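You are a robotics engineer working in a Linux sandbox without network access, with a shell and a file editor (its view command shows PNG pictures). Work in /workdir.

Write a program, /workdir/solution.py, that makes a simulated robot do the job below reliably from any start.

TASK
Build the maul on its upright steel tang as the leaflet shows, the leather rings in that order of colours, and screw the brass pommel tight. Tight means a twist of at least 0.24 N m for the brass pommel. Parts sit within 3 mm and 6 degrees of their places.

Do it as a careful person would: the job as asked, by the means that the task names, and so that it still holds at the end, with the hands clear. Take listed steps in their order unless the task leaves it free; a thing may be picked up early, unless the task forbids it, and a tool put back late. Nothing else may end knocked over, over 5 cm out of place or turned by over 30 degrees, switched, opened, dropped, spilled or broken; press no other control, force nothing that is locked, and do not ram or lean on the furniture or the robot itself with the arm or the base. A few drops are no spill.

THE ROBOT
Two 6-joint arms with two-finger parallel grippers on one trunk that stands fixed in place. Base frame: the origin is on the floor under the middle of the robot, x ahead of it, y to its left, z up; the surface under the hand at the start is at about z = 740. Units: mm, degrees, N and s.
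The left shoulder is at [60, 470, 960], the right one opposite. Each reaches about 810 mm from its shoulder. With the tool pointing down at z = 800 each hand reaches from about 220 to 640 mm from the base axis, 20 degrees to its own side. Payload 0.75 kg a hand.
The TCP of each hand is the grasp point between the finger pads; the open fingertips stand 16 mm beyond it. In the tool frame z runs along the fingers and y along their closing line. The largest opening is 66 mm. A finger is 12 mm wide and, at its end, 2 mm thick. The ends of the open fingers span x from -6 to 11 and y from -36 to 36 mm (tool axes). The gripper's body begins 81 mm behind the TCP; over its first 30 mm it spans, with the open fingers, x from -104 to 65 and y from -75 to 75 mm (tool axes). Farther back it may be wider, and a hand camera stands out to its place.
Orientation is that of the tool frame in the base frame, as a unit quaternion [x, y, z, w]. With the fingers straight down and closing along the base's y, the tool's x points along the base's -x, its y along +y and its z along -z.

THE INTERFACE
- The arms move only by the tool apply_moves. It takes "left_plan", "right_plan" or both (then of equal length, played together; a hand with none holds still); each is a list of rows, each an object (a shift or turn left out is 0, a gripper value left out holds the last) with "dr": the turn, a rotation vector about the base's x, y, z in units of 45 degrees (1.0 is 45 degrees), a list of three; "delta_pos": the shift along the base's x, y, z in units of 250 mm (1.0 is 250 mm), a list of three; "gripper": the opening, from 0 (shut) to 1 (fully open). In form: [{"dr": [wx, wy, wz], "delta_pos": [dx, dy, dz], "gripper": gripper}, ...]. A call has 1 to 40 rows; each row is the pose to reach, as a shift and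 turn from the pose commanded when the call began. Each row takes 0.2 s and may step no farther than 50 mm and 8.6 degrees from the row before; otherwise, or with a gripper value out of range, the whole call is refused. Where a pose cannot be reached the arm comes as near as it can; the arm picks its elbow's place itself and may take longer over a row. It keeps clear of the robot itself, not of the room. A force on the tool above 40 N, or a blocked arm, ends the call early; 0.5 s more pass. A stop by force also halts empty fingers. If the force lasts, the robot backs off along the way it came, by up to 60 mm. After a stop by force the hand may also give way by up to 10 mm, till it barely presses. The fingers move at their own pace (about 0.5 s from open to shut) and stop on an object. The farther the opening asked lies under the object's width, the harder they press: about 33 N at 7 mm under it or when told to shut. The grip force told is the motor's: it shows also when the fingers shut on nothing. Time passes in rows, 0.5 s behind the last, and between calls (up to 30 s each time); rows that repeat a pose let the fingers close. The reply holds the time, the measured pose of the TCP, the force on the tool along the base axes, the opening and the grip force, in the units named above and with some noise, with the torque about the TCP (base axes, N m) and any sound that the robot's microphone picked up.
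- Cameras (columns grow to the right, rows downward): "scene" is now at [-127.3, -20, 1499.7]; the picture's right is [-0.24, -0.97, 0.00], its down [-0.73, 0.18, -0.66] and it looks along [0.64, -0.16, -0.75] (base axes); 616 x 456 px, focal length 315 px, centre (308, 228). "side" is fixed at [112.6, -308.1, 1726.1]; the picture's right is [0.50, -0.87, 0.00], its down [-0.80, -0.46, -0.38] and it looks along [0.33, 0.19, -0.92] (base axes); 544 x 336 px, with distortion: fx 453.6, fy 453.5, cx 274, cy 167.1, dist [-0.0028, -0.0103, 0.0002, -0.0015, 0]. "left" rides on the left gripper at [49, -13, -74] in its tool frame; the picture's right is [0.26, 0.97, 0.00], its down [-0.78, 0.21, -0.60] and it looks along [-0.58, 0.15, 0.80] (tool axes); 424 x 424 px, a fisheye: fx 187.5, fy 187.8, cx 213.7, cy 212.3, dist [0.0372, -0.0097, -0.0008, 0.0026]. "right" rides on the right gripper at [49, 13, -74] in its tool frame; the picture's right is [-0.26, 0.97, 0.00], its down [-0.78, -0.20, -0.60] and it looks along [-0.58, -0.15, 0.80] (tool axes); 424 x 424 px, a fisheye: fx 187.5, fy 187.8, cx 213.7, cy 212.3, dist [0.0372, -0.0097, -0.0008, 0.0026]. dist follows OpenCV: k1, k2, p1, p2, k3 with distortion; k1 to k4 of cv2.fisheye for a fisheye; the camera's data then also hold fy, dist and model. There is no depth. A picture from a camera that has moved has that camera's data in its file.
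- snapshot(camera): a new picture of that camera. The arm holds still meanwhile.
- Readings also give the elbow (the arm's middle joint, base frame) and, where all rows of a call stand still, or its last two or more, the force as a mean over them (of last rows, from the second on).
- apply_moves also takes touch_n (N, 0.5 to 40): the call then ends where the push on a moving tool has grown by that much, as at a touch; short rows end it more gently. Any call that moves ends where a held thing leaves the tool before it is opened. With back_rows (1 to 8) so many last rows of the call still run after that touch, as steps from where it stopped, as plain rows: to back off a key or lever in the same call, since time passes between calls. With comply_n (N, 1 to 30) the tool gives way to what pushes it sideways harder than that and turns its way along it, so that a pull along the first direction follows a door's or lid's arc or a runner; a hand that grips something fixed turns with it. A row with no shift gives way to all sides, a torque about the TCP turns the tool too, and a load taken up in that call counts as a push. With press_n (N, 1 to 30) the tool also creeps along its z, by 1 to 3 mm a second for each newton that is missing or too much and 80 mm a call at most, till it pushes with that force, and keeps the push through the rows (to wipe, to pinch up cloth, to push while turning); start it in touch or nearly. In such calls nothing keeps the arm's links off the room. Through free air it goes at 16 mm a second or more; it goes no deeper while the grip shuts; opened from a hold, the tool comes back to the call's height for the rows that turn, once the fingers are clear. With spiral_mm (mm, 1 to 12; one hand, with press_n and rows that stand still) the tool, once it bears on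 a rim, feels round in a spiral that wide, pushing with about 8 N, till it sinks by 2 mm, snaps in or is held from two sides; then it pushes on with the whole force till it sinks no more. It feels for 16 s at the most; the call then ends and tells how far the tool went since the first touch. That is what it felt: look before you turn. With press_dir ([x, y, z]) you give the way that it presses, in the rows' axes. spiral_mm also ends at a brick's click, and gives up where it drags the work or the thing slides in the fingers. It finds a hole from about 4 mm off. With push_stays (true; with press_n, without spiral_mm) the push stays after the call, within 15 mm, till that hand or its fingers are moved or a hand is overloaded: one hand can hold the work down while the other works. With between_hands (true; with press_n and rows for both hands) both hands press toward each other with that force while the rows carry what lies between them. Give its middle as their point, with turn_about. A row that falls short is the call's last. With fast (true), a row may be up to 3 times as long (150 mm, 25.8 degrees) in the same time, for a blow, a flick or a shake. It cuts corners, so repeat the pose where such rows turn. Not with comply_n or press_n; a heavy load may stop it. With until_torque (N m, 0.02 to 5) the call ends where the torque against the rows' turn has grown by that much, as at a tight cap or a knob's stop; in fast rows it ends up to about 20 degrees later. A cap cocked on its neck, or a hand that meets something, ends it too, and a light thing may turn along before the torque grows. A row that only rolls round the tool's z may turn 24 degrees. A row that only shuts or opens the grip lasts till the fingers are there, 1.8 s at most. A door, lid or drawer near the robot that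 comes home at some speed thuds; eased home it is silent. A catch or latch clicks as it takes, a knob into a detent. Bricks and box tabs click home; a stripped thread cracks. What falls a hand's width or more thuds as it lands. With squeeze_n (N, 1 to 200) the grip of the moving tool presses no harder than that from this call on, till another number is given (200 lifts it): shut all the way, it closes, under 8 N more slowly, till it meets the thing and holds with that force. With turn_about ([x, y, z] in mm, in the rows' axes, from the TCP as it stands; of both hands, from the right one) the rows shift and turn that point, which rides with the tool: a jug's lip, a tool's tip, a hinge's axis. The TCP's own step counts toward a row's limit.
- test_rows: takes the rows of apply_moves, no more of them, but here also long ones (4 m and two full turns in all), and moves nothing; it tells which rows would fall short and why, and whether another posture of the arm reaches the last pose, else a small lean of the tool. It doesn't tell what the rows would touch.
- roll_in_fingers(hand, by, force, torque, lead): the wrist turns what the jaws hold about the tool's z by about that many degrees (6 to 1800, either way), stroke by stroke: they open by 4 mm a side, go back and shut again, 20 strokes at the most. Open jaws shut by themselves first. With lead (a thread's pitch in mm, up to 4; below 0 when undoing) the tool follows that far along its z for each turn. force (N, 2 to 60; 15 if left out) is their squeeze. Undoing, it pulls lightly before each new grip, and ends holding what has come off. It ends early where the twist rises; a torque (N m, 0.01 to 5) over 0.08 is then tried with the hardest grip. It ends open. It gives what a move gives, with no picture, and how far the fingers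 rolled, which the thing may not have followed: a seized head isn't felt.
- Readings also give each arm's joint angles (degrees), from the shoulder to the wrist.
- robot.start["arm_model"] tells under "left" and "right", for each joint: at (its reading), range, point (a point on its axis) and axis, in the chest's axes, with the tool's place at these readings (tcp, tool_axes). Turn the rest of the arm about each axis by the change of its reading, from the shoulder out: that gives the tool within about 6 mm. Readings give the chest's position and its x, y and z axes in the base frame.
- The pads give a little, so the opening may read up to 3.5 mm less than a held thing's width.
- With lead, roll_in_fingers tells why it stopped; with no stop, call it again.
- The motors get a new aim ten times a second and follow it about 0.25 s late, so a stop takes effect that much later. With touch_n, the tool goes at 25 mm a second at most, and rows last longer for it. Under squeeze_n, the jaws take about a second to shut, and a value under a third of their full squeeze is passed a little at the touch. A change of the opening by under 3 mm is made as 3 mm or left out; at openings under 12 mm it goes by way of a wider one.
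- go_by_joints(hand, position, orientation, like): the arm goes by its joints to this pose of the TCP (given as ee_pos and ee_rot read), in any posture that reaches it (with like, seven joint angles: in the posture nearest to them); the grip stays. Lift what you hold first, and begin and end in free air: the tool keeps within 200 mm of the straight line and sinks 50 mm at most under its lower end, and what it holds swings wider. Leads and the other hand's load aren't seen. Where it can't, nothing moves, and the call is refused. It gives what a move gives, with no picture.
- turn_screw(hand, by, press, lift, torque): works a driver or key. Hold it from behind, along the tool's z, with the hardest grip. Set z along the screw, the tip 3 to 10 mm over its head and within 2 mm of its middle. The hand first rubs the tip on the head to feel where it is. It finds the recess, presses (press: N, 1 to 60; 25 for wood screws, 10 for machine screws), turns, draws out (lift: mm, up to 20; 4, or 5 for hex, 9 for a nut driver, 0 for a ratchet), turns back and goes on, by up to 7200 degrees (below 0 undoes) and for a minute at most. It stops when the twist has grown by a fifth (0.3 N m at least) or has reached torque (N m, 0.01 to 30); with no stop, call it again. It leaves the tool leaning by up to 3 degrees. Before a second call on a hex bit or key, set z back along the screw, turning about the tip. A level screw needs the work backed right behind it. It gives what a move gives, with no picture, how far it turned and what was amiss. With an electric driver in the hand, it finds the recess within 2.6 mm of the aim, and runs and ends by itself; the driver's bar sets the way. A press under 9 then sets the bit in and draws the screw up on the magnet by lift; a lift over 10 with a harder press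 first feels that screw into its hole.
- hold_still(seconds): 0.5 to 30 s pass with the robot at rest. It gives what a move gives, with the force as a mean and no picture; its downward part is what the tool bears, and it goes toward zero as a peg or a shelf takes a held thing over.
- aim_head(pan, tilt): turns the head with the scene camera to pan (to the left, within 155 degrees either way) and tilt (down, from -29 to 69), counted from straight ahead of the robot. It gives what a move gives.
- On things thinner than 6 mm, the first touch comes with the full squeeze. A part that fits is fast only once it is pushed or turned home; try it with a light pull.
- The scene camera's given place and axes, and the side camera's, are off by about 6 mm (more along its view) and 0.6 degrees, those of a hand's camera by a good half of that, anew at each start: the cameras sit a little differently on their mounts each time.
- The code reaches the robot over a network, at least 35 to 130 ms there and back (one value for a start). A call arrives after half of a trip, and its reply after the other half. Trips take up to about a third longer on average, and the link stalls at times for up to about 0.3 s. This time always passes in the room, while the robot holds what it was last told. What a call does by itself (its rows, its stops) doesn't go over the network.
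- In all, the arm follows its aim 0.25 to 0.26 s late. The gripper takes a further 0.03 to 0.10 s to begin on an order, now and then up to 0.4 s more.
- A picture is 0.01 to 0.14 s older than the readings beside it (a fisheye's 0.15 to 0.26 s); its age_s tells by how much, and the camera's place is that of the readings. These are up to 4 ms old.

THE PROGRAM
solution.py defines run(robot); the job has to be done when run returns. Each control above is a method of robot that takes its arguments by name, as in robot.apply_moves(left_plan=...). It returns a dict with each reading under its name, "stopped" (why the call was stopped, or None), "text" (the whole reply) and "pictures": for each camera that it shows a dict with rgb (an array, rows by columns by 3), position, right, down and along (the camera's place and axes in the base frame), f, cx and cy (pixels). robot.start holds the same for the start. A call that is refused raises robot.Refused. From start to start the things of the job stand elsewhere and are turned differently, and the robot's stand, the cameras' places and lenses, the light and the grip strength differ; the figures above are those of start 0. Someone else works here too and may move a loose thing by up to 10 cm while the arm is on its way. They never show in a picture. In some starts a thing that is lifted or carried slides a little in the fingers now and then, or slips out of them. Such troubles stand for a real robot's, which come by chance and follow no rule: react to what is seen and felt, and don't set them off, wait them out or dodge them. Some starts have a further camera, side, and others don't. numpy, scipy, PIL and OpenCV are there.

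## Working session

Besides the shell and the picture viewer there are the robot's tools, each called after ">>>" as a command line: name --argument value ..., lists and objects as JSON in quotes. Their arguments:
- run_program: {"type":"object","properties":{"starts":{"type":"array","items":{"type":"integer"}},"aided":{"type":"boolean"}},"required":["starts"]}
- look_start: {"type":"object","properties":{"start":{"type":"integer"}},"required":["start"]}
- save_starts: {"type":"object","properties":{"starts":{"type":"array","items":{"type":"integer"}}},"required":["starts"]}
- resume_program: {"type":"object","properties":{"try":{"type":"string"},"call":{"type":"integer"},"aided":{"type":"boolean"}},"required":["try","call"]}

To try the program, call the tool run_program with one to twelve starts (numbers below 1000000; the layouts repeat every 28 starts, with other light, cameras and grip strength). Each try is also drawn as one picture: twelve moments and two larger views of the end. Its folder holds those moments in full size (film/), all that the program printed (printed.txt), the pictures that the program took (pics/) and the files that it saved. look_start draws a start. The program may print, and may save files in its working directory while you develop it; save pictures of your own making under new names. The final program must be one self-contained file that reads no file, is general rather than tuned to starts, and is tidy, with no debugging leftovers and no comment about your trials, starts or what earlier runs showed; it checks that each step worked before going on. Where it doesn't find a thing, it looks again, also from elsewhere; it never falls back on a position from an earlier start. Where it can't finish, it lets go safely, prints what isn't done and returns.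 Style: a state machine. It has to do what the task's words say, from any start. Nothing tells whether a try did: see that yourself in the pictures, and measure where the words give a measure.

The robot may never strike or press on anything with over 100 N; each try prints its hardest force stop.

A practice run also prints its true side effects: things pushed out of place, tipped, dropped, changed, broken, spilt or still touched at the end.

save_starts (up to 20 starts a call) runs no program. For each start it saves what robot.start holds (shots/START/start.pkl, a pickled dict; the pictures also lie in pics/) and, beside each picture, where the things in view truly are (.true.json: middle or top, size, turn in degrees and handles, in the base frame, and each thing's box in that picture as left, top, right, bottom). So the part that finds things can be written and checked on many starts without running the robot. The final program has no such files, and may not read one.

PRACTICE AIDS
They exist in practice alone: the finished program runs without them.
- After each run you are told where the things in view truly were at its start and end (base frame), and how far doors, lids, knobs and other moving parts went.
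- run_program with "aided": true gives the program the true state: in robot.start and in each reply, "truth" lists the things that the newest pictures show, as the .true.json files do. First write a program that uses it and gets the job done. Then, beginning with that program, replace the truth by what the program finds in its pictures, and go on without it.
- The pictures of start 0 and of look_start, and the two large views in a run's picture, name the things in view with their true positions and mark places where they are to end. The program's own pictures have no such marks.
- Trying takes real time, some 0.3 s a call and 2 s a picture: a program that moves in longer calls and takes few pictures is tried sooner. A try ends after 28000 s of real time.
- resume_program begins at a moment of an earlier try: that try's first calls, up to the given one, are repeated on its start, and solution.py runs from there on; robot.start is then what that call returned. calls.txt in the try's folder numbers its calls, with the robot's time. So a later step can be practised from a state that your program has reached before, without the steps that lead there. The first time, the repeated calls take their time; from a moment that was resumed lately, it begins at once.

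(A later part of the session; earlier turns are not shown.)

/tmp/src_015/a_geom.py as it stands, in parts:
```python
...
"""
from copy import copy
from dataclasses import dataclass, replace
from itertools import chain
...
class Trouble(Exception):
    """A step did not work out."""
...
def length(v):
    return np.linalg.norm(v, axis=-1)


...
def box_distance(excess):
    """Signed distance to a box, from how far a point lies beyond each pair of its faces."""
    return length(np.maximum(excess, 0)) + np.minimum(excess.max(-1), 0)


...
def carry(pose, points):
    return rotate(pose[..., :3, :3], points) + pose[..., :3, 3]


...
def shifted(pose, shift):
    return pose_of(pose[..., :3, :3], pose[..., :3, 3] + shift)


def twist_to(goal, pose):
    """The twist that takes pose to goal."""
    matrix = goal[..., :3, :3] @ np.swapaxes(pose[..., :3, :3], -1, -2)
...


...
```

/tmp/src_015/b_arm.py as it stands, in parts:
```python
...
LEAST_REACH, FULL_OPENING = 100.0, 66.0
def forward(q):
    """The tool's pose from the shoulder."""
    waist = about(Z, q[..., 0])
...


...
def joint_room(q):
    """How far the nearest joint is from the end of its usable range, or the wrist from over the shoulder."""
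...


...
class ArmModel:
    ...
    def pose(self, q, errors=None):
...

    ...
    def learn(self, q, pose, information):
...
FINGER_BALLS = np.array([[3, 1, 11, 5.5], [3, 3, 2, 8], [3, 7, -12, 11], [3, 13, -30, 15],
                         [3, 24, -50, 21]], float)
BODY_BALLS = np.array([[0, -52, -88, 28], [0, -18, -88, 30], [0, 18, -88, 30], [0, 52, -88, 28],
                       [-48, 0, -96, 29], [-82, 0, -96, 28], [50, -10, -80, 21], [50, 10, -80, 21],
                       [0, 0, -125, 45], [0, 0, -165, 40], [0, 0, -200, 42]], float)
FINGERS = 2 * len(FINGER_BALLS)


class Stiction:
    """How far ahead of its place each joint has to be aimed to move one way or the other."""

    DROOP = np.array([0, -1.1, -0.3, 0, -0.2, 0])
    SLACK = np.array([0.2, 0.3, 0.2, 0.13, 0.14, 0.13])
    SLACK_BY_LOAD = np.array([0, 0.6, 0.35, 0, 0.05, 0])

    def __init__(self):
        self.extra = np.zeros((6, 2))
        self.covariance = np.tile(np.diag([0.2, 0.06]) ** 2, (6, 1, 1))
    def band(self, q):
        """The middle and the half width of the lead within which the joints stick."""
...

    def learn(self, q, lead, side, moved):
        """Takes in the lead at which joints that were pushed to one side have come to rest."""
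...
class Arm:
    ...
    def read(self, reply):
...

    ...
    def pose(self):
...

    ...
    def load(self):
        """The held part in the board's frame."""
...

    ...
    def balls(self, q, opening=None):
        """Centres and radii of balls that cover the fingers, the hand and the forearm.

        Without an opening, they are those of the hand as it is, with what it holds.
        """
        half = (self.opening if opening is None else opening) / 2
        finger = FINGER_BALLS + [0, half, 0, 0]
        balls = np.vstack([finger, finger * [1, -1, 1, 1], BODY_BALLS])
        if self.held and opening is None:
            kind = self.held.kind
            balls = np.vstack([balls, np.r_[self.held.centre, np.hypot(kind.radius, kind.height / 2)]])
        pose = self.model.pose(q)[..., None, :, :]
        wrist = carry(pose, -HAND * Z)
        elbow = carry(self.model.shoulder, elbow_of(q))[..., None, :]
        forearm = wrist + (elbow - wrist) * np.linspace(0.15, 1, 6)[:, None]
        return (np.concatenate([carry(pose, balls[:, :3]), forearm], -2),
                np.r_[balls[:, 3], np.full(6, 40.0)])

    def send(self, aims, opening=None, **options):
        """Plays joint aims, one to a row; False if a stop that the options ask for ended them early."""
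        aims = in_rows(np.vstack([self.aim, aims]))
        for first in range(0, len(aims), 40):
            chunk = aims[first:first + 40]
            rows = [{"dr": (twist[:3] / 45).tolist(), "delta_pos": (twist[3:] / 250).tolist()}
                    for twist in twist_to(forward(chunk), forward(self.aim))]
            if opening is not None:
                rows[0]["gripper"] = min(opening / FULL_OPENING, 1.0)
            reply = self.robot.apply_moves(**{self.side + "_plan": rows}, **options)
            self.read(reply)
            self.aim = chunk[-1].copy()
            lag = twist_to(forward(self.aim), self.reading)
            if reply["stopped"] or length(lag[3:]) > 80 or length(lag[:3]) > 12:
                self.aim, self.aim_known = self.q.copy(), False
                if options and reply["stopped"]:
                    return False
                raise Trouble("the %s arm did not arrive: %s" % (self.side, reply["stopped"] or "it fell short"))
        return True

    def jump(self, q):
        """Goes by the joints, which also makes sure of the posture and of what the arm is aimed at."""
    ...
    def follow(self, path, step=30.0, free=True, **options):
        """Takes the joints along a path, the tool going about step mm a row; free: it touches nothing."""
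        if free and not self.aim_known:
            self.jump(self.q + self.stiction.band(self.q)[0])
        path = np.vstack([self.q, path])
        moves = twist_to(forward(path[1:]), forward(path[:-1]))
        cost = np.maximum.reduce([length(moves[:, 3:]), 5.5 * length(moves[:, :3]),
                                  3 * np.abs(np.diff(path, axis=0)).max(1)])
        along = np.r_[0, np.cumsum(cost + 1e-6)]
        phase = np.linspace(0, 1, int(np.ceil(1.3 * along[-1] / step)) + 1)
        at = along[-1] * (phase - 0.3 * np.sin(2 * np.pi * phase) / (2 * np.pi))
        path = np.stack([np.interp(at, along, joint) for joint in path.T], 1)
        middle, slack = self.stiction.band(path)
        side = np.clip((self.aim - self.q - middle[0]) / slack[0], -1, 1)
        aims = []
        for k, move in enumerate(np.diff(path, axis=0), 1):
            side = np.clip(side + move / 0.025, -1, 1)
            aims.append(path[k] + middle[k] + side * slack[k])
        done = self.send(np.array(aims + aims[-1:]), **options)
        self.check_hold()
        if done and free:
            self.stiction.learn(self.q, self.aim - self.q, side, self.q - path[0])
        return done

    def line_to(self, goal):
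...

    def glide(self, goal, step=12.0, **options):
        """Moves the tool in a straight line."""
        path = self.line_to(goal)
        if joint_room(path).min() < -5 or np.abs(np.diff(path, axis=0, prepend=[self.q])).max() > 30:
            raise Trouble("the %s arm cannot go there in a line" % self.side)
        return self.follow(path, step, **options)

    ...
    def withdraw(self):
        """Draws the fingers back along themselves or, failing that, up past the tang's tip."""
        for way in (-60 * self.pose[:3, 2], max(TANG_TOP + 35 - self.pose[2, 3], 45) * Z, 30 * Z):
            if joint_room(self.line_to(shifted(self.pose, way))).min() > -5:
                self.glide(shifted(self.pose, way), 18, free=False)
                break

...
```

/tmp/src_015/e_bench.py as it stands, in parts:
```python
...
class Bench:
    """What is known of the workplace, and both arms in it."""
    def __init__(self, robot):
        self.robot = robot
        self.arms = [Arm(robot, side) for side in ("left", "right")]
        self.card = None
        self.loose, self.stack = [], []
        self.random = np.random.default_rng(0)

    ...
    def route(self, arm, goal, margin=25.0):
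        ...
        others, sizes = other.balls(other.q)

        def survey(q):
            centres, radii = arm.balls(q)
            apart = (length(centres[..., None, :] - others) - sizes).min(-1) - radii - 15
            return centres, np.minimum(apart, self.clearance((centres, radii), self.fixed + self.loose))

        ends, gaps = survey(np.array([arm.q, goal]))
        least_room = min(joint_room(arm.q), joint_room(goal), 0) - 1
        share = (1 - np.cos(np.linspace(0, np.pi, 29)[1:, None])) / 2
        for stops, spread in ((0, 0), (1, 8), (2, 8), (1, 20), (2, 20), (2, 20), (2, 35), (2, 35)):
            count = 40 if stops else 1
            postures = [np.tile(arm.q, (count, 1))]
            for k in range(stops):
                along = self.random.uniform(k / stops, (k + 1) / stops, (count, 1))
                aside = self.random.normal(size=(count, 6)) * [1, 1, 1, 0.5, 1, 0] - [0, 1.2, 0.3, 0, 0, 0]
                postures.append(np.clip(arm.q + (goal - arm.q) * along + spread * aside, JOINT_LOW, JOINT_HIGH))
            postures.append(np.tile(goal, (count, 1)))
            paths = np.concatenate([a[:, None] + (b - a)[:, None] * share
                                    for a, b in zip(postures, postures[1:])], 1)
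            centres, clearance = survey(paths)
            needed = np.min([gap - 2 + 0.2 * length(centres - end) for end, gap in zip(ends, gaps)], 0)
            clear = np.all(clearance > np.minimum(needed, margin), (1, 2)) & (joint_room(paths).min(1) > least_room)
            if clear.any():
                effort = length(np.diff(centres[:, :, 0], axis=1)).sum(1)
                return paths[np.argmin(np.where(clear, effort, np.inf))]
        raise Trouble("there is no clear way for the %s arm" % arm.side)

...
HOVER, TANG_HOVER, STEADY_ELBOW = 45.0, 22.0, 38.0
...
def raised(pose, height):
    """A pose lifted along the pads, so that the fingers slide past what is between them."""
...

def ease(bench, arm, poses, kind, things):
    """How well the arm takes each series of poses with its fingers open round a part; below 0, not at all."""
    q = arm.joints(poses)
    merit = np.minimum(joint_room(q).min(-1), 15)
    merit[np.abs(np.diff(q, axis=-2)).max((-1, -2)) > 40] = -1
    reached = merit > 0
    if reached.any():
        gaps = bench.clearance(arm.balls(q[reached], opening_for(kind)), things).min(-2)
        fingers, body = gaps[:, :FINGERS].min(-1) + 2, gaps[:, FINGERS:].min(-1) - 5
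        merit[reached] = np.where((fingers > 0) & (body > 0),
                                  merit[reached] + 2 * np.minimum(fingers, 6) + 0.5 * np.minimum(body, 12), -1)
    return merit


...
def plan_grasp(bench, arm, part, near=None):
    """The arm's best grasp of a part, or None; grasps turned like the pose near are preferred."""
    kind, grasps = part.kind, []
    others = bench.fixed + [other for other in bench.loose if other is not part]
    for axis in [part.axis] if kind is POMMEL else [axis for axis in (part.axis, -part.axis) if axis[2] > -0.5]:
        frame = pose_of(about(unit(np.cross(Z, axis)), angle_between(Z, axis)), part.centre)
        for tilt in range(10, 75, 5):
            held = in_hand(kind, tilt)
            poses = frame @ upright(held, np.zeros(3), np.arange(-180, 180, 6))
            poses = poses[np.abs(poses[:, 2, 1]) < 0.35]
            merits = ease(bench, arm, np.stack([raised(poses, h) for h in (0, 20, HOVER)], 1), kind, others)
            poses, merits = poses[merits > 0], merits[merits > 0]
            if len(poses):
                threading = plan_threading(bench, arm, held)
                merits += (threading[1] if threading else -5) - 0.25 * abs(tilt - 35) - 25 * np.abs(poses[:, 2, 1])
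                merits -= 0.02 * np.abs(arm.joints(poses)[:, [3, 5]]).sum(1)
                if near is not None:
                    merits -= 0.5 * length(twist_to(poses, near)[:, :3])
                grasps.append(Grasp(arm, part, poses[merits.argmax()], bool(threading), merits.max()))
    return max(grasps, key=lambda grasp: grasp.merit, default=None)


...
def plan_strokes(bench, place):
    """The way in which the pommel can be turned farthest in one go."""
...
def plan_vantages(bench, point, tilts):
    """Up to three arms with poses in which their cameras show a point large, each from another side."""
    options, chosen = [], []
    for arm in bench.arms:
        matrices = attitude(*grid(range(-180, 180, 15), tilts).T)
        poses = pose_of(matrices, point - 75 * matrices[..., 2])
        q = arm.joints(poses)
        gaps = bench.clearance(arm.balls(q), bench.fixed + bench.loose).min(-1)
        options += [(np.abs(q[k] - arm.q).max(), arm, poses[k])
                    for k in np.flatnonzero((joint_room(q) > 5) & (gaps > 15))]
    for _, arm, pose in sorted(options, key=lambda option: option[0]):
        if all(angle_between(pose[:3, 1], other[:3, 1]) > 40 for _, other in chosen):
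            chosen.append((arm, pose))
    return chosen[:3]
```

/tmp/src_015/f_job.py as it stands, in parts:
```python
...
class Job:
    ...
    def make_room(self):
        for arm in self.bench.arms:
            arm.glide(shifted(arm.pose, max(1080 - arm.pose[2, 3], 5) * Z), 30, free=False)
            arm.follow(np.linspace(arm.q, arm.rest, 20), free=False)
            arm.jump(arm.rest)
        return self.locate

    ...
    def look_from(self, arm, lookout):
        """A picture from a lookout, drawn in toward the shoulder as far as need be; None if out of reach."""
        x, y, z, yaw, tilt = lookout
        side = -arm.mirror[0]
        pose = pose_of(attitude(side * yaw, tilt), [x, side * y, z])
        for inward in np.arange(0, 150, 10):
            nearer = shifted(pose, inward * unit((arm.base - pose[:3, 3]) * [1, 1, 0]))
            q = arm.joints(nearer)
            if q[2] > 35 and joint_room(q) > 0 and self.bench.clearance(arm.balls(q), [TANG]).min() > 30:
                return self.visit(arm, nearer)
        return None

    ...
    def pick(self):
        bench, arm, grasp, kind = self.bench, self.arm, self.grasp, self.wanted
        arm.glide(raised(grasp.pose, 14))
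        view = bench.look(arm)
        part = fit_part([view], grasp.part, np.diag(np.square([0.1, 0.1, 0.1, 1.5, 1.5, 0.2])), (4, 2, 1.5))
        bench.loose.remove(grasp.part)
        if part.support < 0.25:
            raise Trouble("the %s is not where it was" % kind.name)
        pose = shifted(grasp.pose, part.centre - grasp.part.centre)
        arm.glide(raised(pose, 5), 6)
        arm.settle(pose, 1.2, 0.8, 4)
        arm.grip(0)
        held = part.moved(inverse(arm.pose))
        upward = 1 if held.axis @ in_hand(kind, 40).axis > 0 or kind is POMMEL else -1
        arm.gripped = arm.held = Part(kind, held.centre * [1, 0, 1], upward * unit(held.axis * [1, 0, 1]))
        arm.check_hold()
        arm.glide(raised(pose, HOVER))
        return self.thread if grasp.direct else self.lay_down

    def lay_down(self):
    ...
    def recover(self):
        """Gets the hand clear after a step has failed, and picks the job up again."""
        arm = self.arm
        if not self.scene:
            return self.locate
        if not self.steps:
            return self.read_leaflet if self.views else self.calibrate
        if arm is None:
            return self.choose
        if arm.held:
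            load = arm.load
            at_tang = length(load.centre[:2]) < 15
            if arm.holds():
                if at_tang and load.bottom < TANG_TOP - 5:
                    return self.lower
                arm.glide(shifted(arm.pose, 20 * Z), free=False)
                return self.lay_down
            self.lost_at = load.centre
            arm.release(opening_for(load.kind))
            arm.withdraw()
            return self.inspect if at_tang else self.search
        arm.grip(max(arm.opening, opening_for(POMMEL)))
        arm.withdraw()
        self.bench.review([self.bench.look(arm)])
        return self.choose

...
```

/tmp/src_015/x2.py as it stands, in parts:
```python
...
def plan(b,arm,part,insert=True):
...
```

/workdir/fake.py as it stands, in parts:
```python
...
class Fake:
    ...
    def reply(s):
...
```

```bash
cd /workdir; export OMP_NUM_THREADS=1 OPENBLAS_NUM_THREADS=1
python3 - <<'E'
import re
def sub(path, old, new, count=1):
    s=open(path).read()
    assert s.count(old)>=1, (path, old)
    if count==1: assert s.count(old)==1, (path, old, s.count(old))
    open(path,'w').write(s.replace(old,new))
A='src/a_geom.py'; B='src/b_arm.py'; E='src/e_bench.py'; F='src/f_job.py'
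sub(A,"from copy import copy\n","from contextlib import suppress\nfrom copy import copy\n")
sub(B,'''FINGERS = 2 * len(FINGER_BALLS)

''','''FINGERS = 2 * len(FINGER_BALLS)
# Boxes round the robot's platform, mast, left arm base and left arm column, in the base frame.
TRUNK_LOW = np.array([[-400, -600, 0], [-400, -250, 0], [-60, 350, 0], [0, 410, 0]])
TRUNK_HIGH = np.array([[185, 600, 840], [0, 250, 1700], [180, 590, 880], [120, 530, 1020]])


def hand_balls(opening):
    """Centres and radii of balls that cover the fingers and the hand, in the tool's frame."""
    finger = FINGER_BALLS + [0, opening / 2, 0, 0]
    return np.vstack([finger, finger * [1, -1, 1, 1], BODY_BALLS])

''')
sub(B,'''        half = (self.opening if opening is None else opening) / 2
        finger = FINGER_BALLS + [0, half, 0, 0]
        balls = np.vstack([finger, finger * [1, -1, 1, 1], BODY_BALLS])
''','''        balls = hand_balls(self.opening if opening is None else opening)
''')
sub(B,'''    def send(self, aims,''','''    def room(self, q):
        """How far the joints are from their ends, or the hand from the robot's trunk; below 0, too far in."""
        balls = hand_balls(FULL_OPENING)
        centres = (carry(forward(q)[..., None, :, :], balls[:, :3]) + self.shoulder)[..., None, :]
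        centres[..., 1] = np.abs(centres[..., 1])
        gaps = box_distance(np.maximum(TRUNK_LOW - centres, centres - TRUNK_HIGH)).min(-1) - balls[:, 3]
        return np.minimum(joint_room(q), gaps.min(-1) / 2)

    def can_follow(self, path):
        return (self.room(path).min() > min(self.room(self.q), 0) - 5
                and np.abs(np.diff(path, axis=0, prepend=[self.q])).max() < 30)

    def send(self, aims,''')
sub(B,'''            lag = twist_to(forward(self.aim), self.reading)
            if reply["stopped"] or length(lag[3:]) > 80 or length(lag[:3]) > 12:
                self.aim, self.aim_known = self.q.copy(), False
                if options and reply["stopped"]:
                    return False
                raise Trouble("the %s arm did not arrive: %s" % (self.side, reply["stopped"] or "it fell short"))
        return True
''','''            if reply["stopped"]:
                self.aim, self.aim_known = self.q.copy(), False
                if options:
                    return False
                raise Trouble("the %s arm was stopped: %s" % (self.side, reply["stopped"]))
            self.check_arrival(self.aim, 80, 12)
        return True

    def check_arrival(self, q, distance, angle):
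        lag = twist_to(forward(q), self.reading)
        if length(lag[3:]) > distance or length(lag[:3]) > angle:
            self.aim, self.aim_known = self.q.copy(), False
            raise Trouble("the %s arm fell short" % self.side)
''')
sub(B,'''            self.jump(self.q + self.stiction.band(self.q)[0])
''','''            with suppress(self.robot.Refused):
                self.jump(self.q + self.stiction.band(self.q)[0])
''')
sub(B,'''        if done and free:
            self.stiction.learn(''','''        if done and free and self.aim_known:
            self.check_arrival(path[-1], 35, 6)
            self.stiction.learn(''')
sub(B,'''        if joint_room(path).min() < -5 or np.abs(np.diff(path, axis=0, prepend=[self.q])).max() > 30:
''','''        if not self.can_follow(path):
''')
sub(B,'''            if joint_room(self.line_to(shifted(self.pose, way))).min() > -5:
''','''            if self.can_follow(self.line_to(shifted(self.pose, way))):
''')
sub(E,"least_room = min(joint_room(arm.q), joint_room(goal), 0) - 1","least_room = min(arm.room(arm.q), arm.room(goal), 0) - 1")
sub(E,"(joint_room(paths).min(1) > least_room)","(arm.room(paths).min(1) > least_room)")
sub(E,'''        merit[reached] = np.where((fingers > 0) & (body > 0),
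                                  merit[reached] + 2 * np.minimum(fingers, 6) + 0.5 * np.minimum(body, 12), -1)
''','''        room = np.minimum(arm.room(q[reached]).min(-1), 15)
        merit[reached] = np.where((room > 0) & (fingers > 0) & (body > 0),
                                  room + 2 * np.minimum(fingers, 6) + 0.5 * np.minimum(body, 12), -1)
''')
sub(E,'''    merit = np.minimum(joint_room(q).min(-1), 15)
    merit[np.abs(np.diff(q, axis=-2)).max((-1, -2)) > 40] = -1
    reached = merit > 0
''','''    reached = (joint_room(q).min(-1) > 0) & (np.abs(np.diff(q, axis=-2)).max((-1, -2)) < 40)
    merit = np.full(reached.shape, -1.0)
''')
sub(E,"(joint_room(q) > 5) & (gaps > 15)","(arm.room(q) > 5) & (gaps > 15)")
sub(E,'''        self.loose, self.stack = [], []
''','''        self.loose, self.stack, self.failed_grasps = [], [], []
''')
sub(E,'''                if near is not None:
''','''                for failed in bench.failed_grasps:
                    apart = twist_to(poses, failed)
                    merits -= 10 * ((length(apart[:, :3]) < 30) & (length(apart[:, 3:]) < 30))
                if near is not None:
''')
sub(F,"q[2] > 35 and joint_room(q) > 0 and","q[2] > 35 and arm.room(q) > 0 and")
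sub(F,'''        arm.glide(raised(pose, HOVER))
        return self.thread if''','''        arm.glide(raised(pose, HOVER))
        self.grasp = None
        return self.thread if''')
sub(F,'''        if arm is None:
            return self.choose
        if arm.held:
''','''        if arm is None:
            return self.choose
        if self.grasp:
            self.bench.failed_grasps.append(self.grasp.pose)
            self.grasp = None
        if arm.held:
''')
E
sh build.sh dev.py
python3 - <<'E'
import pickle,sys,glob
from lib import *
np.set_printoptions(precision=0,suppress=True,linewidth=200)
starts=[pickle.load(open(f,'rb')) for f in sorted(glob.glob('shots/*/start.pkl'))]
starts+=[pickle.load(open(f,'rb'))[0] for f in sorted(glob.glob('runs/015*/log.pkl'))]
for st in starts:
    b=Bench(type('R',(),dict(start=st))())
    o=[]
    for a in b.arms:
        p=np.linspace(a.q,a.rest,20); c,r=a.balls(p); z=(c[...,2]-r)[:,:21].min(1)
        o.append('%s z0 %d min %d room %d/%d q2 %d'%(a.pose[:3,3],z[0],z.min(),a.room(p).min(),a.room(a.rest),a.q[2]))
    a,c=b.arms; pa=np.linspace(a.q,a.rest,20); ca,ra=a.balls(pa); cc,rc=c.balls(c.q)
    print(*o,'apart %d'%((length(ca[:,:,None]-cc)-rc-ra[:,None]).min()), '%d'%((length(ca[0,:,None]-cc)-rc-ra[:,None]).min()))
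E
```

```text
[ 285.   46. 1038.] z0 1020 min 1020 room 22/23 q2 57 [ 399. -267. 1032.] z0 1015 min 1015 room 23/23 q2 85 apart 180 180
[ 287.   32. 1067.] z0 1049 min 1049 room 12/23 q2 41 [ 329. -352. 1128.] z0 1111 min 1073 room 17/23 q2 88 apart 227 227
[ 309.  173. 1062.] z0 1044 min 1044 room 23/23 q2 82 [ 327. -131. 1040.] z0 1022 min 1022 room 23/23 q2 73 apart 143 143
[ 287.   34. 1045.] z0 1027 min 1027 room 18/23 q2 49 [ 342. -240. 1052.] z0 1034 min 1034 room 23/23 q2 89 apart 120 120
[ 327.  136. 1038.] z0 1020 min 1020 room 23/23 q2 75 [ 265. -116. 1084.] z0 1066 min 1066 room 21/23 q2 71 apart 106 106
[ 279.   75. 1059.] z0 1041 min 1041 room 21/23 q2 62 [ 319. -151. 1042.] z0 1024 min 1024 room 23/23 q2 79 apart 70 70
[ 348.   58. 1001.] z0 984 min 984 room 23/23 q2 55 [ 335. -250. 1070.] z0 1053 min 1053 room 23/23 q2 88 apart 150 150
[ 280.   73. 1052.] z0 1035 min 1035 room 22/23 q2 63 [ 310. -732. 1021.] z0 1003 min 1003 room 23/23 q2 95 apart 511 511
[ 302.  184. 1117.] z0 1100 min 1073 room 16/23 q2 72 [ 276.  -84. 1064.] z0 1046 min 1046 room 21/23 q2 65 apart 109 109
[ 328.  132. 1048.] z0 1030 min 1030 room 23/23 q2 72 [ 333. -115. 1023.] z0 1005 min 1005 room 23/23 q2 72 apart 86 86
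[ 312.  168. 1104.] z0 1087 min 1073 room 18/23 q2 70 [ 369. -663. 1072.] z0 1054 min 1054 room 23/23 q2 85 apart 586 586
[ 287.   34. 1036.] z0 1018 min 1018 room 20/23 q2 52 [ 283. -212. 1119.] z0 1101 min 1073 room 17/23 q2 80 apart 93 93
[ 338.  103. 1032.] z0 1015 min 1015 room 23/23 q2 65 [ 322. -719.  992.] z0 975 min 975 room 23/23 q2 99 apart 560 560
[ 314.  730. 1070.] z0 1052 min 1052 room 23/23 q2 85 [ 337. -102. 1002.] z0 985 min 985 room 23/23 q2 71 apart 458 567
[ 259.  131. 1090.] z0 1073 min 1073 room 21/23 q2 74 [ 373. -187. 1003.] z0 986 min 986 room 23/23 q2 83 apart 193 193
[ 277.   85. 1053.] z0 1036 min 1036 room 23/23 q2 67 [ 311. -169. 1114.] z0 1096 min 1073 room 16/23 q2 68 apart 97 97
[ 342.   89. 1030.] z0 1012 min 1012 room 23/23 q2 60 [ 307. -176. 1073.] z0 1055 min 1055 room 23/23 q2 80 apart 109 109
[ 348.   56. 1001.] z0 983 min 983 room 23/23 q2 54 [ 331. -257. 1118.] z0 1101 min 1073 room 18/23 q2 80 apart 167 167
[ 272.  101. 1066.] z0 1048 min 1048 room 23/23 q2 70 [ 315. -161. 1105.] z0 1088 min 1073 room 17/23 q2 68 apart 106 106
[ 276.   87. 1074.] z0 1057 min 1057 room 19/23 q2 63 [ 271. -100. 1061.] z0 1044 min 1044 room 23/23 q2 71 apart 24 24
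[ 264.  120. 1067.] z0 1049 min 1049 room 23/23 q2 76 [ 308. -173. 1077.] z0 1059 min 1059 room 23/23 q2 79 apart 135 135
[ 414.  240. 1003.] z0 986 min 986 room 23/23 q2 82 [ 339.  -97. 1027.] z0 1009 min 1009 room 23/23 q2 65 apart 187 187
[ 350.   46. 1001.] z0 983 min 983 room 22/23 q2 49 [ 363. -316. 1124.] z0 1107 min 1073 room 16/23 q2 79 apart 216 216
[ 330.  128. 1003.] z0 986 min 986 room 23/23 q2 79 [ 331. -121. 1002.] z0 985 min 985 room 23/23 q2 77 apart 85 85
[ 261.  128. 1091.] z0 1073 min 1073 room 20/23 q2 73 [ 314. -162. 1031.] z0 1013 min 1013 room 23/23 q2 84 apart 139 139
[ 319.  152. 1038.] z0 1020 min 1020 room 23/23 q2 80 [ 334. -113. 1002.] z0 985 min 985 room 23/23 q2 75 apart 106 106
[ 326.  138. 1003.] z0 985 min 985 room 23/23 q2 82 [ 371. -192. 1004.] z0 986 min 986 room 23/23 q2 84 apart 171 171
[ 281.   70. 1076.] z0 1058 min 1058 room 17/23 q2 56 [ 312. -168. 1072.] z0 1055 min 1055 room 23/23 q2 78 apart 78 78
[ 279.   76. 1060.] z0 1042 min 1042 room 21/23 q2 63 [ 339. -246. 1074.] z0 1057 min 1057 room 23/23 q2 86 apart 167 167
[ 352.   10. 1000.] z0 982 min 982 room 3/23 q2 27 [ 356. -314. 1075.] z0 1057 min 1057 room 23/23 q2 92 apart 167 167
[ 266.  116. 1083.] z0 1066 min 1066 room 21/23 q2 71 [ 338. -101. 1002.] z0 985 min 985 room 23/23 q2 70 apart 86 86
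[ 328.  132. 1003.] z0 985 min 985 room 23/23 q2 80 [ 306. -177. 1086.] z0 1068 min 1068 room 22/23 q2 78 apart 155 155
[ 329.  128. 1003.] z0 985 min 985 room 23/23 q2 79 [ 310. -170. 1046.] z0 1029 min 1029 room 23/23 q2 84 apart 139 139
[ 322.  146. 1003.] z0 986 min 986 room 23/23 q2 84 [ 326. -135. 1024.] z0 1007 min 1007 room 23/23 q2 77 apart 119 119
[ 348.   62. 1002.] z0 984 min 984 room 23/23 q2 56 [ 370. -326. 1059.] z0 1041 min 1041 room 23/23 q2 93 apart 229 229
[ 266.  115. 1066.] z0 1048 min 1048 room 23/23 q2 74 [ 339.  -95. 1036.] z0 1019 min 1019 room 23/23 q2 62 apart 73 73
[ 272.   98. 1075.] z0 1057 min 1057 room 20/23 q2 67 [ 331. -121. 1003.] z0 985 min 985 room 23/23 q2 77 apart 79 79
[ 322.  147. 1003.] z0 986 min 986 room 23/23 q2 84 [ 367. -198. 1003.] z0 986 min 986 room 23/23 q2 86 apart 186 186
[ 341.   93. 1028.] z0 1010 min 1010 room 23/23 q2 62 [ 348. -278. 1116.] z0 1099 min 1073 room 18/23 q2 80 apart 215 215
[ 330.  128. 1040.] z0 1022 min 1022 room 23/23 q2 72 [ 359. -213. 1062.] z0 1045 min 1045 room 23/23 q2 79 apart 181 181
```

```bash
cd /workdir; export OMP_NUM_THREADS=1 OPENBLAS_NUM_THREADS=1
python3 - <<'E'
p='src/f_job.py'; s=open(p).read()
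old='''            arm.glide(shifted(arm.pose, max(1080 - arm.pose[2, 3], 5) * Z), 30, free=False)
'''
assert old in s
open(p,'w').write(s.replace(old,''))
p='/tmp/plan.py'; s=open(p).read()
s=s.replace("a,h,f,l=plan_strokes(b,np.array([0,0,958.]));","S=plan_strokes(b,np.array([0,0,958.])); a,h,f,l=S.arm,S.held,S.first,S.last;")
open(p,'w').write(s)
E
sh build.sh dev.py
(python3 /tmp/plan.py $(seq 0 13) > /tmp/p1.txt 2>&1 &  python3 /tmp/plan.py $(seq 14 27) > /tmp/p2.txt 2>&1; wait); cat /tmp/p1.txt /tmp/p2.txt; python3 /tmp/tt.py 015
```

```text
0 hea:r53/60 col:r61/40 bla:r60/34 bro:r63/34 bro:r62/34 whi:r62/34 red:r63/34 whi:r62/34 bro:r62/34 bla:r59/34 pom:r62/34 | right tilt 0 span 240 (120..-120) cpu 3
1 hea:r54/60 col:r61/40 bla:r62/34 bro:r62/34 bro:r62/34 whi:r63/34 red:r62/34 whi:r62/34 bro:r62/34 bla:r61/34 pom:r63/34 | right tilt 0 span 240 (120..-120) cpu 3
2 hea:l38/60 col:r54/45 bla:r63/34 bro:r62/34 bro:r62/34 whi:r64/34 red:r63/34 whi:r62/34 bro:l49/54 bla:l25/34*[-160  -20] pom:r64/34 | right tilt 50 span 114 (57..-57) cpu 2
3 hea:l40/60 col:r61/40 bla:r62/34 bro:r63/6 bro:r62/34 whi:r64/29 red:l50/54 whi:r62/34 bro:r58/40 bla:l25/34*[-160  -20] pom:r64/29 | right tilt 50 span 114 (57..-57) cpu 3
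4 hea:r55/60 col:r61/40 bla:r62/34 bro:r62/34 bro:r62/34 whi:r62/34 red:r63/34 whi:r59/34 bro:r61/29 bla:r61/34 pom:r62/34 | right tilt 0 span 240 (120..-120) cpu 3
5 hea:l36/60 col:r58/45 bla:r58/45 bro:r58/45 bro:r58/45 whi:r59/45 red:l51/54 whi:l50/54 bro:r58/45 bla:l25/34*[-160  -80] pom:r54/45 | right tilt 60 span 72 (36..-36) cpu 2
6 hea:l40/60 col:r62/40 bla:r62/34 bro:r62/34 bro:r62/34 whi:r62/34 red:r63/34 whi:l51/54 bro:l55/22 bla:l25/34*[-160  -20] pom:r64/29 | right tilt 50 span 114 (57..-57) cpu 3
7 hea:l36/60 col:r51/45 bla:r58/45 bro:r58/45 bro:r54/45 whi:r58/45 red:l50/54 whi:l50/54 bro:l52/14 bla:l25/34*[-160  -80] pom:r58/45 | right tilt 60 span 72 (36..-36) cpu 2
8 hea:l55/60 col:r58/45 bla:l62/40 bro:r60/45 bro:r60/45 whi:l61/40 red:l61/40 whi:r59/45 bro:r59/45 bla:l61/40 pom:r60/45 | left tilt 54 span 96 (48..-48) cpu 2
9 hea:r53/60 col:l39/50 bla:r63/34 bro:r63/34 bro:r63/34 whi:r62/34 red:l59/45 whi:l59/45 bro:r62/34 bla:l59/45 pom:r63/34 | right tilt 54 span 96 (47..-48) cpu 2
10 hea:l49/60 col:r58/40 bla:r62/34 bro:r64/34 bro:r63/34 whi:r63/34 red:r63/34 whi:l59/45 bro:l59/45 bla:l59/45 pom:r64/34 | right tilt 54 span 96 (48..-48) cpu 2
11 hea:r47/60 col:r61/40 bla:r62/34 bro:r63/34 bro:r62/34 whi:r63/34 red:r62/34 whi:r62/34 bro:r57/40 bla:r61/34 pom:r63/34 | right tilt 0 span 240 (120..-120) cpu 3
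12 hea:l40/60 col:r60/40 bla:r63/5 bro:r63/34 bro:r62/34 whi:r62/34 red:l51/54 whi:r57/40 bro:r62/34 bla:l25/34*[-160  -20] pom:r63/34 | right tilt 50 span 114 (56..-57) cpu 3
13 hea:r50/60 col:r61/40 bla:r62/34 bro:r63/34 bro:r62/34 whi:r63/34 red:r62/34 whi:r62/34 bro:r61/34 bla:l25/34*[-160   60] pom:r63/34 | right tilt 40 span 162 (81..-81) cpu 3
14 hea:r53/60 col:r61/40 bla:r55/19 bro:r62/34 bro:r62/34 whi:r62/34 red:r58/24 whi:r62/34 bro:r52/19 bla:l55/50 pom:r63/34 | right tilt 0 span 240 (120..-120) cpu 2
15 hea:l40/60 col:r55/40 bla:r60/7 bro:r63/8 bro:r62/34 whi:r63/34 red:l51/54 whi:r62/34 bro:r62/34 bla:l25/34*[-160  -20] pom:r64/34 | right tilt 50 span 114 (56..-57) cpu 2
16 hea:l53/60 col:r58/45 bla:l61/40 bro:l62/2 bro:l61/40 whi:l61/40 red:l61/40 whi:r60/45 bro:r60/45 bla:r60/45 pom:r58/45 | left tilt 54 span 96 (48..-47) cpu 2
17 hea:l39/60 col:r61/40 bla:r62/34 bro:r62/34 bro:l49/54 whi:r64/34 red:r63/34 whi:r62/34 bro:l20/40*[-140  -40] bla:l25/34*[-160  -20] pom:r49/45 | right tilt 50 span 114 (57..-57) cpu 3
18 hea:l52/60 col:r26/34*[-140   20] bla:l61/40 bro:l62/40 bro:l61/40 whi:l61/40 red:l61/40 whi:r25/34*[-160   40] bro:r25/34*[-160   40] bla:l61/40 pom:r17/40*[-160   40] | left tilt 54 span 90 (45..-45) cpu 3
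19 hea:r54/60 col:r61/40 bla:r62/34 bro:r62/34 bro:r62/34 whi:r62/34 red:r48/45 whi:r62/34 bro:r62/34 bla:r59/34 pom:r62/34 | right tilt 0 span 240 (120..-120) cpu 3
20 hea:l40/60 col:r61/40 bla:r62/34 bro:r63/34 bro:r62/34 whi:r63/3 red:l51/54 whi:r55/16 bro:l25/34*[-160  -20] bla:l25/34*[-160  -20] pom:r56/30 | right tilt 50 span 114 (57..-57) cpu 3
21 hea:l40/60 col:r59/30 bla:r62/34 bro:r63/34 bro:r62/34 whi:r62/34 red:r54/40 whi:r62/34 bro:l51/54 bla:l25/34*[-160  -20] pom:r63/34 | right tilt 50 span 114 (57..-57) cpu 3
22 hea:r51/60 col:r61/40 bla:r62/34 bro:r62/34 bro:r59/29 whi:r62/34 red:r64/34 whi:r60/2 bro:l45/54 bla:l25/34*[-160   60] pom:r63/34 | right tilt 40 span 162 (81..-81) cpu 3
23 hea:r55/60 col:r61/40 bla:r62/34 bro:r62/34 bro:r62/34 whi:r62/34 red:r63/34 whi:r62/34 bro:r62/34 bla:r61/34 pom:r63/34 | right tilt 0 span 240 (120..-120) cpu 3
24 hea:r55/60 col:r61/40 bla:l61/40 bro:r62/34 bro:r62/34 whi:r62/34 red:r62/34 whi:r62/34 bro:r56/20 bla:r61/29 pom:r62/34 | right tilt 40 span 168 (84..-84) cpu 3
25 hea:l55/60 col:r63/14 bla:r63/34 bro:r62/34 bro:r62/34 whi:r62/34 red:l61/40 whi:r62/34 bro:r62/34 bla:l61/40 pom:r64/29 | right tilt 50 span 120 (60..-60) cpu 2
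26 hea:l27/34*[-120   40] col:r61/40 bla:r62/34 bro:r62/34 bro:r62/34 whi:r63/34 red:l45/54 whi:r59/0 bro:r60/2 bla:l25/34*[-160   60] pom:r63/34 | right tilt 40 span 162 (81..-81) cpu 3
27 hea:l34/60 col:r53/45 bla:r62/34 bro:r62/34 bro:r62/34 whi:r63/12 red:r62/34 whi:r62/34 bro:l24/34*[-160  -20] bla:l25/34*[-160  -20] pom:r64/29 | right tilt 50 span 114 (57..-57) cpu 3
start28 right tilt 2 force 28.9 drag 0.11+-0.02 []
    -147/33.8/0.08 -158/33.8/0.13 -169/33.5/0.24 180/33.5/0.35 179/34.4/0.23 179/33.5/0.31 175/34.4/0.25 175/33.7/0.09 168/33.5/0.50
start29 right tilt 1 force 33.0 drag 0.11+-0.02 []
    164/33.6/0.02 153/33.3/0.07 142/33.3/0.16 132/33.3/0.22 124/33.3/0.29 124/33.6/0.23 115/33.6/0.36 115/34.2/0.20 114/33.3/0.39
start33 right tilt 60 force 22.0 drag 0.11+-0.03 []
    -162/34.6/0.04 -174/34.6/0.00 175/34.3/0.29 168/33.7/0.27 168/33.7/0.23 159/33.7/0.23 156/34.3/0.17 156/34.6/0.23 155/33.7/0.23 155/34.6/0.09 155/34.6/0.26 155/33.7/0.10 154/34.6/-0.02 154/34.6/0.29
start36 left tilt 54 force 32.9 drag 0.11+-0.03 []
    129/34.3/0.05 118/34.3/0.02 106/33.8/0.20 94/33.8/0.19 83/33.8/0.26 73/33.6/0.46 73/33.6/0.32 73/33.6/0.36
start37 right tilt 56 force 19.9 drag 0.13+-0.03 []
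    65/34.6/0.03 53/34.6/-0.06 43/34.6/0.15 32/34.6/0.19 22/34.8/0.29 21/34.6/0.16 21/33.6/0.21 13/33.6/0.31 12/34.6/0.27
start41 right tilt 44 force 28.0 drag 0.12+-0.03 []
    -115/33.5/0.03 -121/33.5/0.14 -132/33.5/0.25 -142/33.5/0.27 -148/33.5/0.36 -148/33.5/0.34
start42 right tilt 1 force 23.0 drag 0.10+-0.01 []
    -162/33.5/0.02 -167/33.5/0.14 -178/33.5/0.19 171/33.5/0.26 164/33.5/0.31 164/33.5/0.27 155/33.5/0.38 154/34.2/0.08 154/33.5/0.31
start44 left tilt 55 force 29.0 drag 0.11+-0.01 []
    -132/34.4/0.12 -138/33.8/0.06 -143/33.6/0.24 -153/33.4/0.30 -164/34.2/0.35 -172/33.6/0.44
start49 right tilt 58 force 32.9 drag 0.07+-0.03 [(345, 'stopped in row 6 (right hand): the held thing left the tool; the commanded pose is now the measured one')]
    -137/34.6/0.08 -149/34.6/0.06 -160/34.3/0.21 -171/34.3/0.21 178/34.3/0.25 167/34.1/0.41 160/33.6/0.50 159/33.6/0.36
start52 right tilt 43 force 33.0 drag 0.11+-0.02 [(72, 'stopped in row 6 (right hand): the held thing left the tool; the commanded pose is now the measured one'), (87, 'stopped in row 10 (right hand): the held thing left the tool; the commanded pose is now the measured one'), (130, 'stopped in row 6 (right hand): the held thing left the tool; the commanded pose is now the measured one')]
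    148/34.4/0.03 136/34.0/0.08 124/34.0/0.17 113/34.0/0.20 101/33.6/0.24 89/33.6/0.35 85/34.4/0.28 75/33.8/0.50
start55 right tilt 52 force 27.9 drag 0.12+-0.01 []
    16/34.4/0.11 4/34.4/0.14 -7/34.4/0.23 -13/34.2/0.18 -14/33.6/0.24 -20/33.6/0.35 -20/33.4/0.29 -20/33.6/0.29
```

```bash
cd /workdir; export OMP_NUM_THREADS=1 OPENBLAS_NUM_THREADS=1
cat /tmp/out.py; python3 /tmp/out.py 015 | tail -30; cat /tmp/c.py; (python3 fake.py 22 | tail -5)
```

```text
import sys,glob; sys.path.insert(0,'/workdir')
from logs import *
for d in sorted(glob.glob('/workdir/runs/%s_*'%sys.argv[1])):
    st,ev=load(d.split('/')[-1]); c=0
    for t,n,k in ev:
        if t=='state': state=k['name']
        if t=='follow':
            g=twist_to(forward(k['goal']),forward(k['q']))
            if (length(g[3:])>15 or length(g[:3])>2.5) and c<5: c+=1; print(d[-7:],n,state,k['side'],k['free'],g,k['goal'])
start29 44 pick right True [ 1.1 -1.4 -0.3  3.5  0.9 18.7] [ 42.5  48.9  72.8 -84.2  25.5 100.9]
start29 45 thread right True [ -2.    2.4  -1.4  -1.9  -4.2 -18.9] [ 15.8   6.2 107.1  70.8  33.7 -87.3]
start29 244 approach right True [ 2.9  0.  -0.2 -2.3  2.6 -5.6] [  1.3  34.1  96.  -24.3  76.1 145.4]
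start29 369 run_down right False [ 0.5  2.6 -0.6  0.2  2.  -1.9] [27.2 33.7 59.5  0.8 86.3 60.8]
start29 448 finish right True [ 0.9  2.1 -2.   0.5  0.1  0.5] [-10.  -27.  110.9   0.   86.2   0. ]
start42 160 lower right False [ -0.6   1.6  -0.2  -6.1  -3.4 -13.6] [ 47.2  25.7 101.1 -41.4  27.   65. ]
start49 347 recover right False [ -1.5   2.3  -0.3  -4.7  -1.7 -22.2] [28.3 31.3 69.1 -2.6 46.1  5.9]
start50 245 approach right True [ 1.4 -0.9  1.9 -6.6  2.5 -7.8] [ 59.5  10.4 144.8 -80.9  30.7 -51.4]
start50 247 pick right True [  3.7  -1.5   3.7  -5.    2.4 -36.1] [  58.1   17.   146.5 -100.5   28.6  -32. ]
start50 249 pick right True [  6.5  -3.3   4.3   0.4   9.  -41. ] [  58.    19.3  146.2 -103.8   28.8  -28.2]
start50 250 pick right True [  9.3  -5.6   4.8   9.5  20.9 -41. ] [  58.    20.6  146.1 -105.9   29.1  -25.8]
start50 251 pick right True [ 11.8  -7.9   5.1  18.9  34.2 -36.7] [  58.    20.6  146.1 -105.9   29.1  -25.8]
import sys; sys.path.insert(0,'/workdir')
from logs import *
st,ev=load(sys.argv[1]); a,b=map(int,sys.argv[2:4])
for t,n,k in ev:
    if a<=n<=b and t in('apply_moves','go_by_joints','hold_still'):
        rows=k['args'].get('left_plan') or k['args'].get('right_plan') or []
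        s='left' if 'left_plan' in k['args'] or k['args'].get('hand')=='left' else 'right'
        extra=[l for l in k['text'].split('\n') if l and not l.startswith(('left', 'right', 'time', 'chest', 'head'))]
        print(n,t,s,len(rows),'t',k['time'],'joints',k[s+'_joint angles'],k['stopped'],extra)
The leaflet's rings: black, brown, brown, white, red, white, brown, black
Done: the maul is built and its pommel is tight.
calls 403 time 709 cpu 21
```

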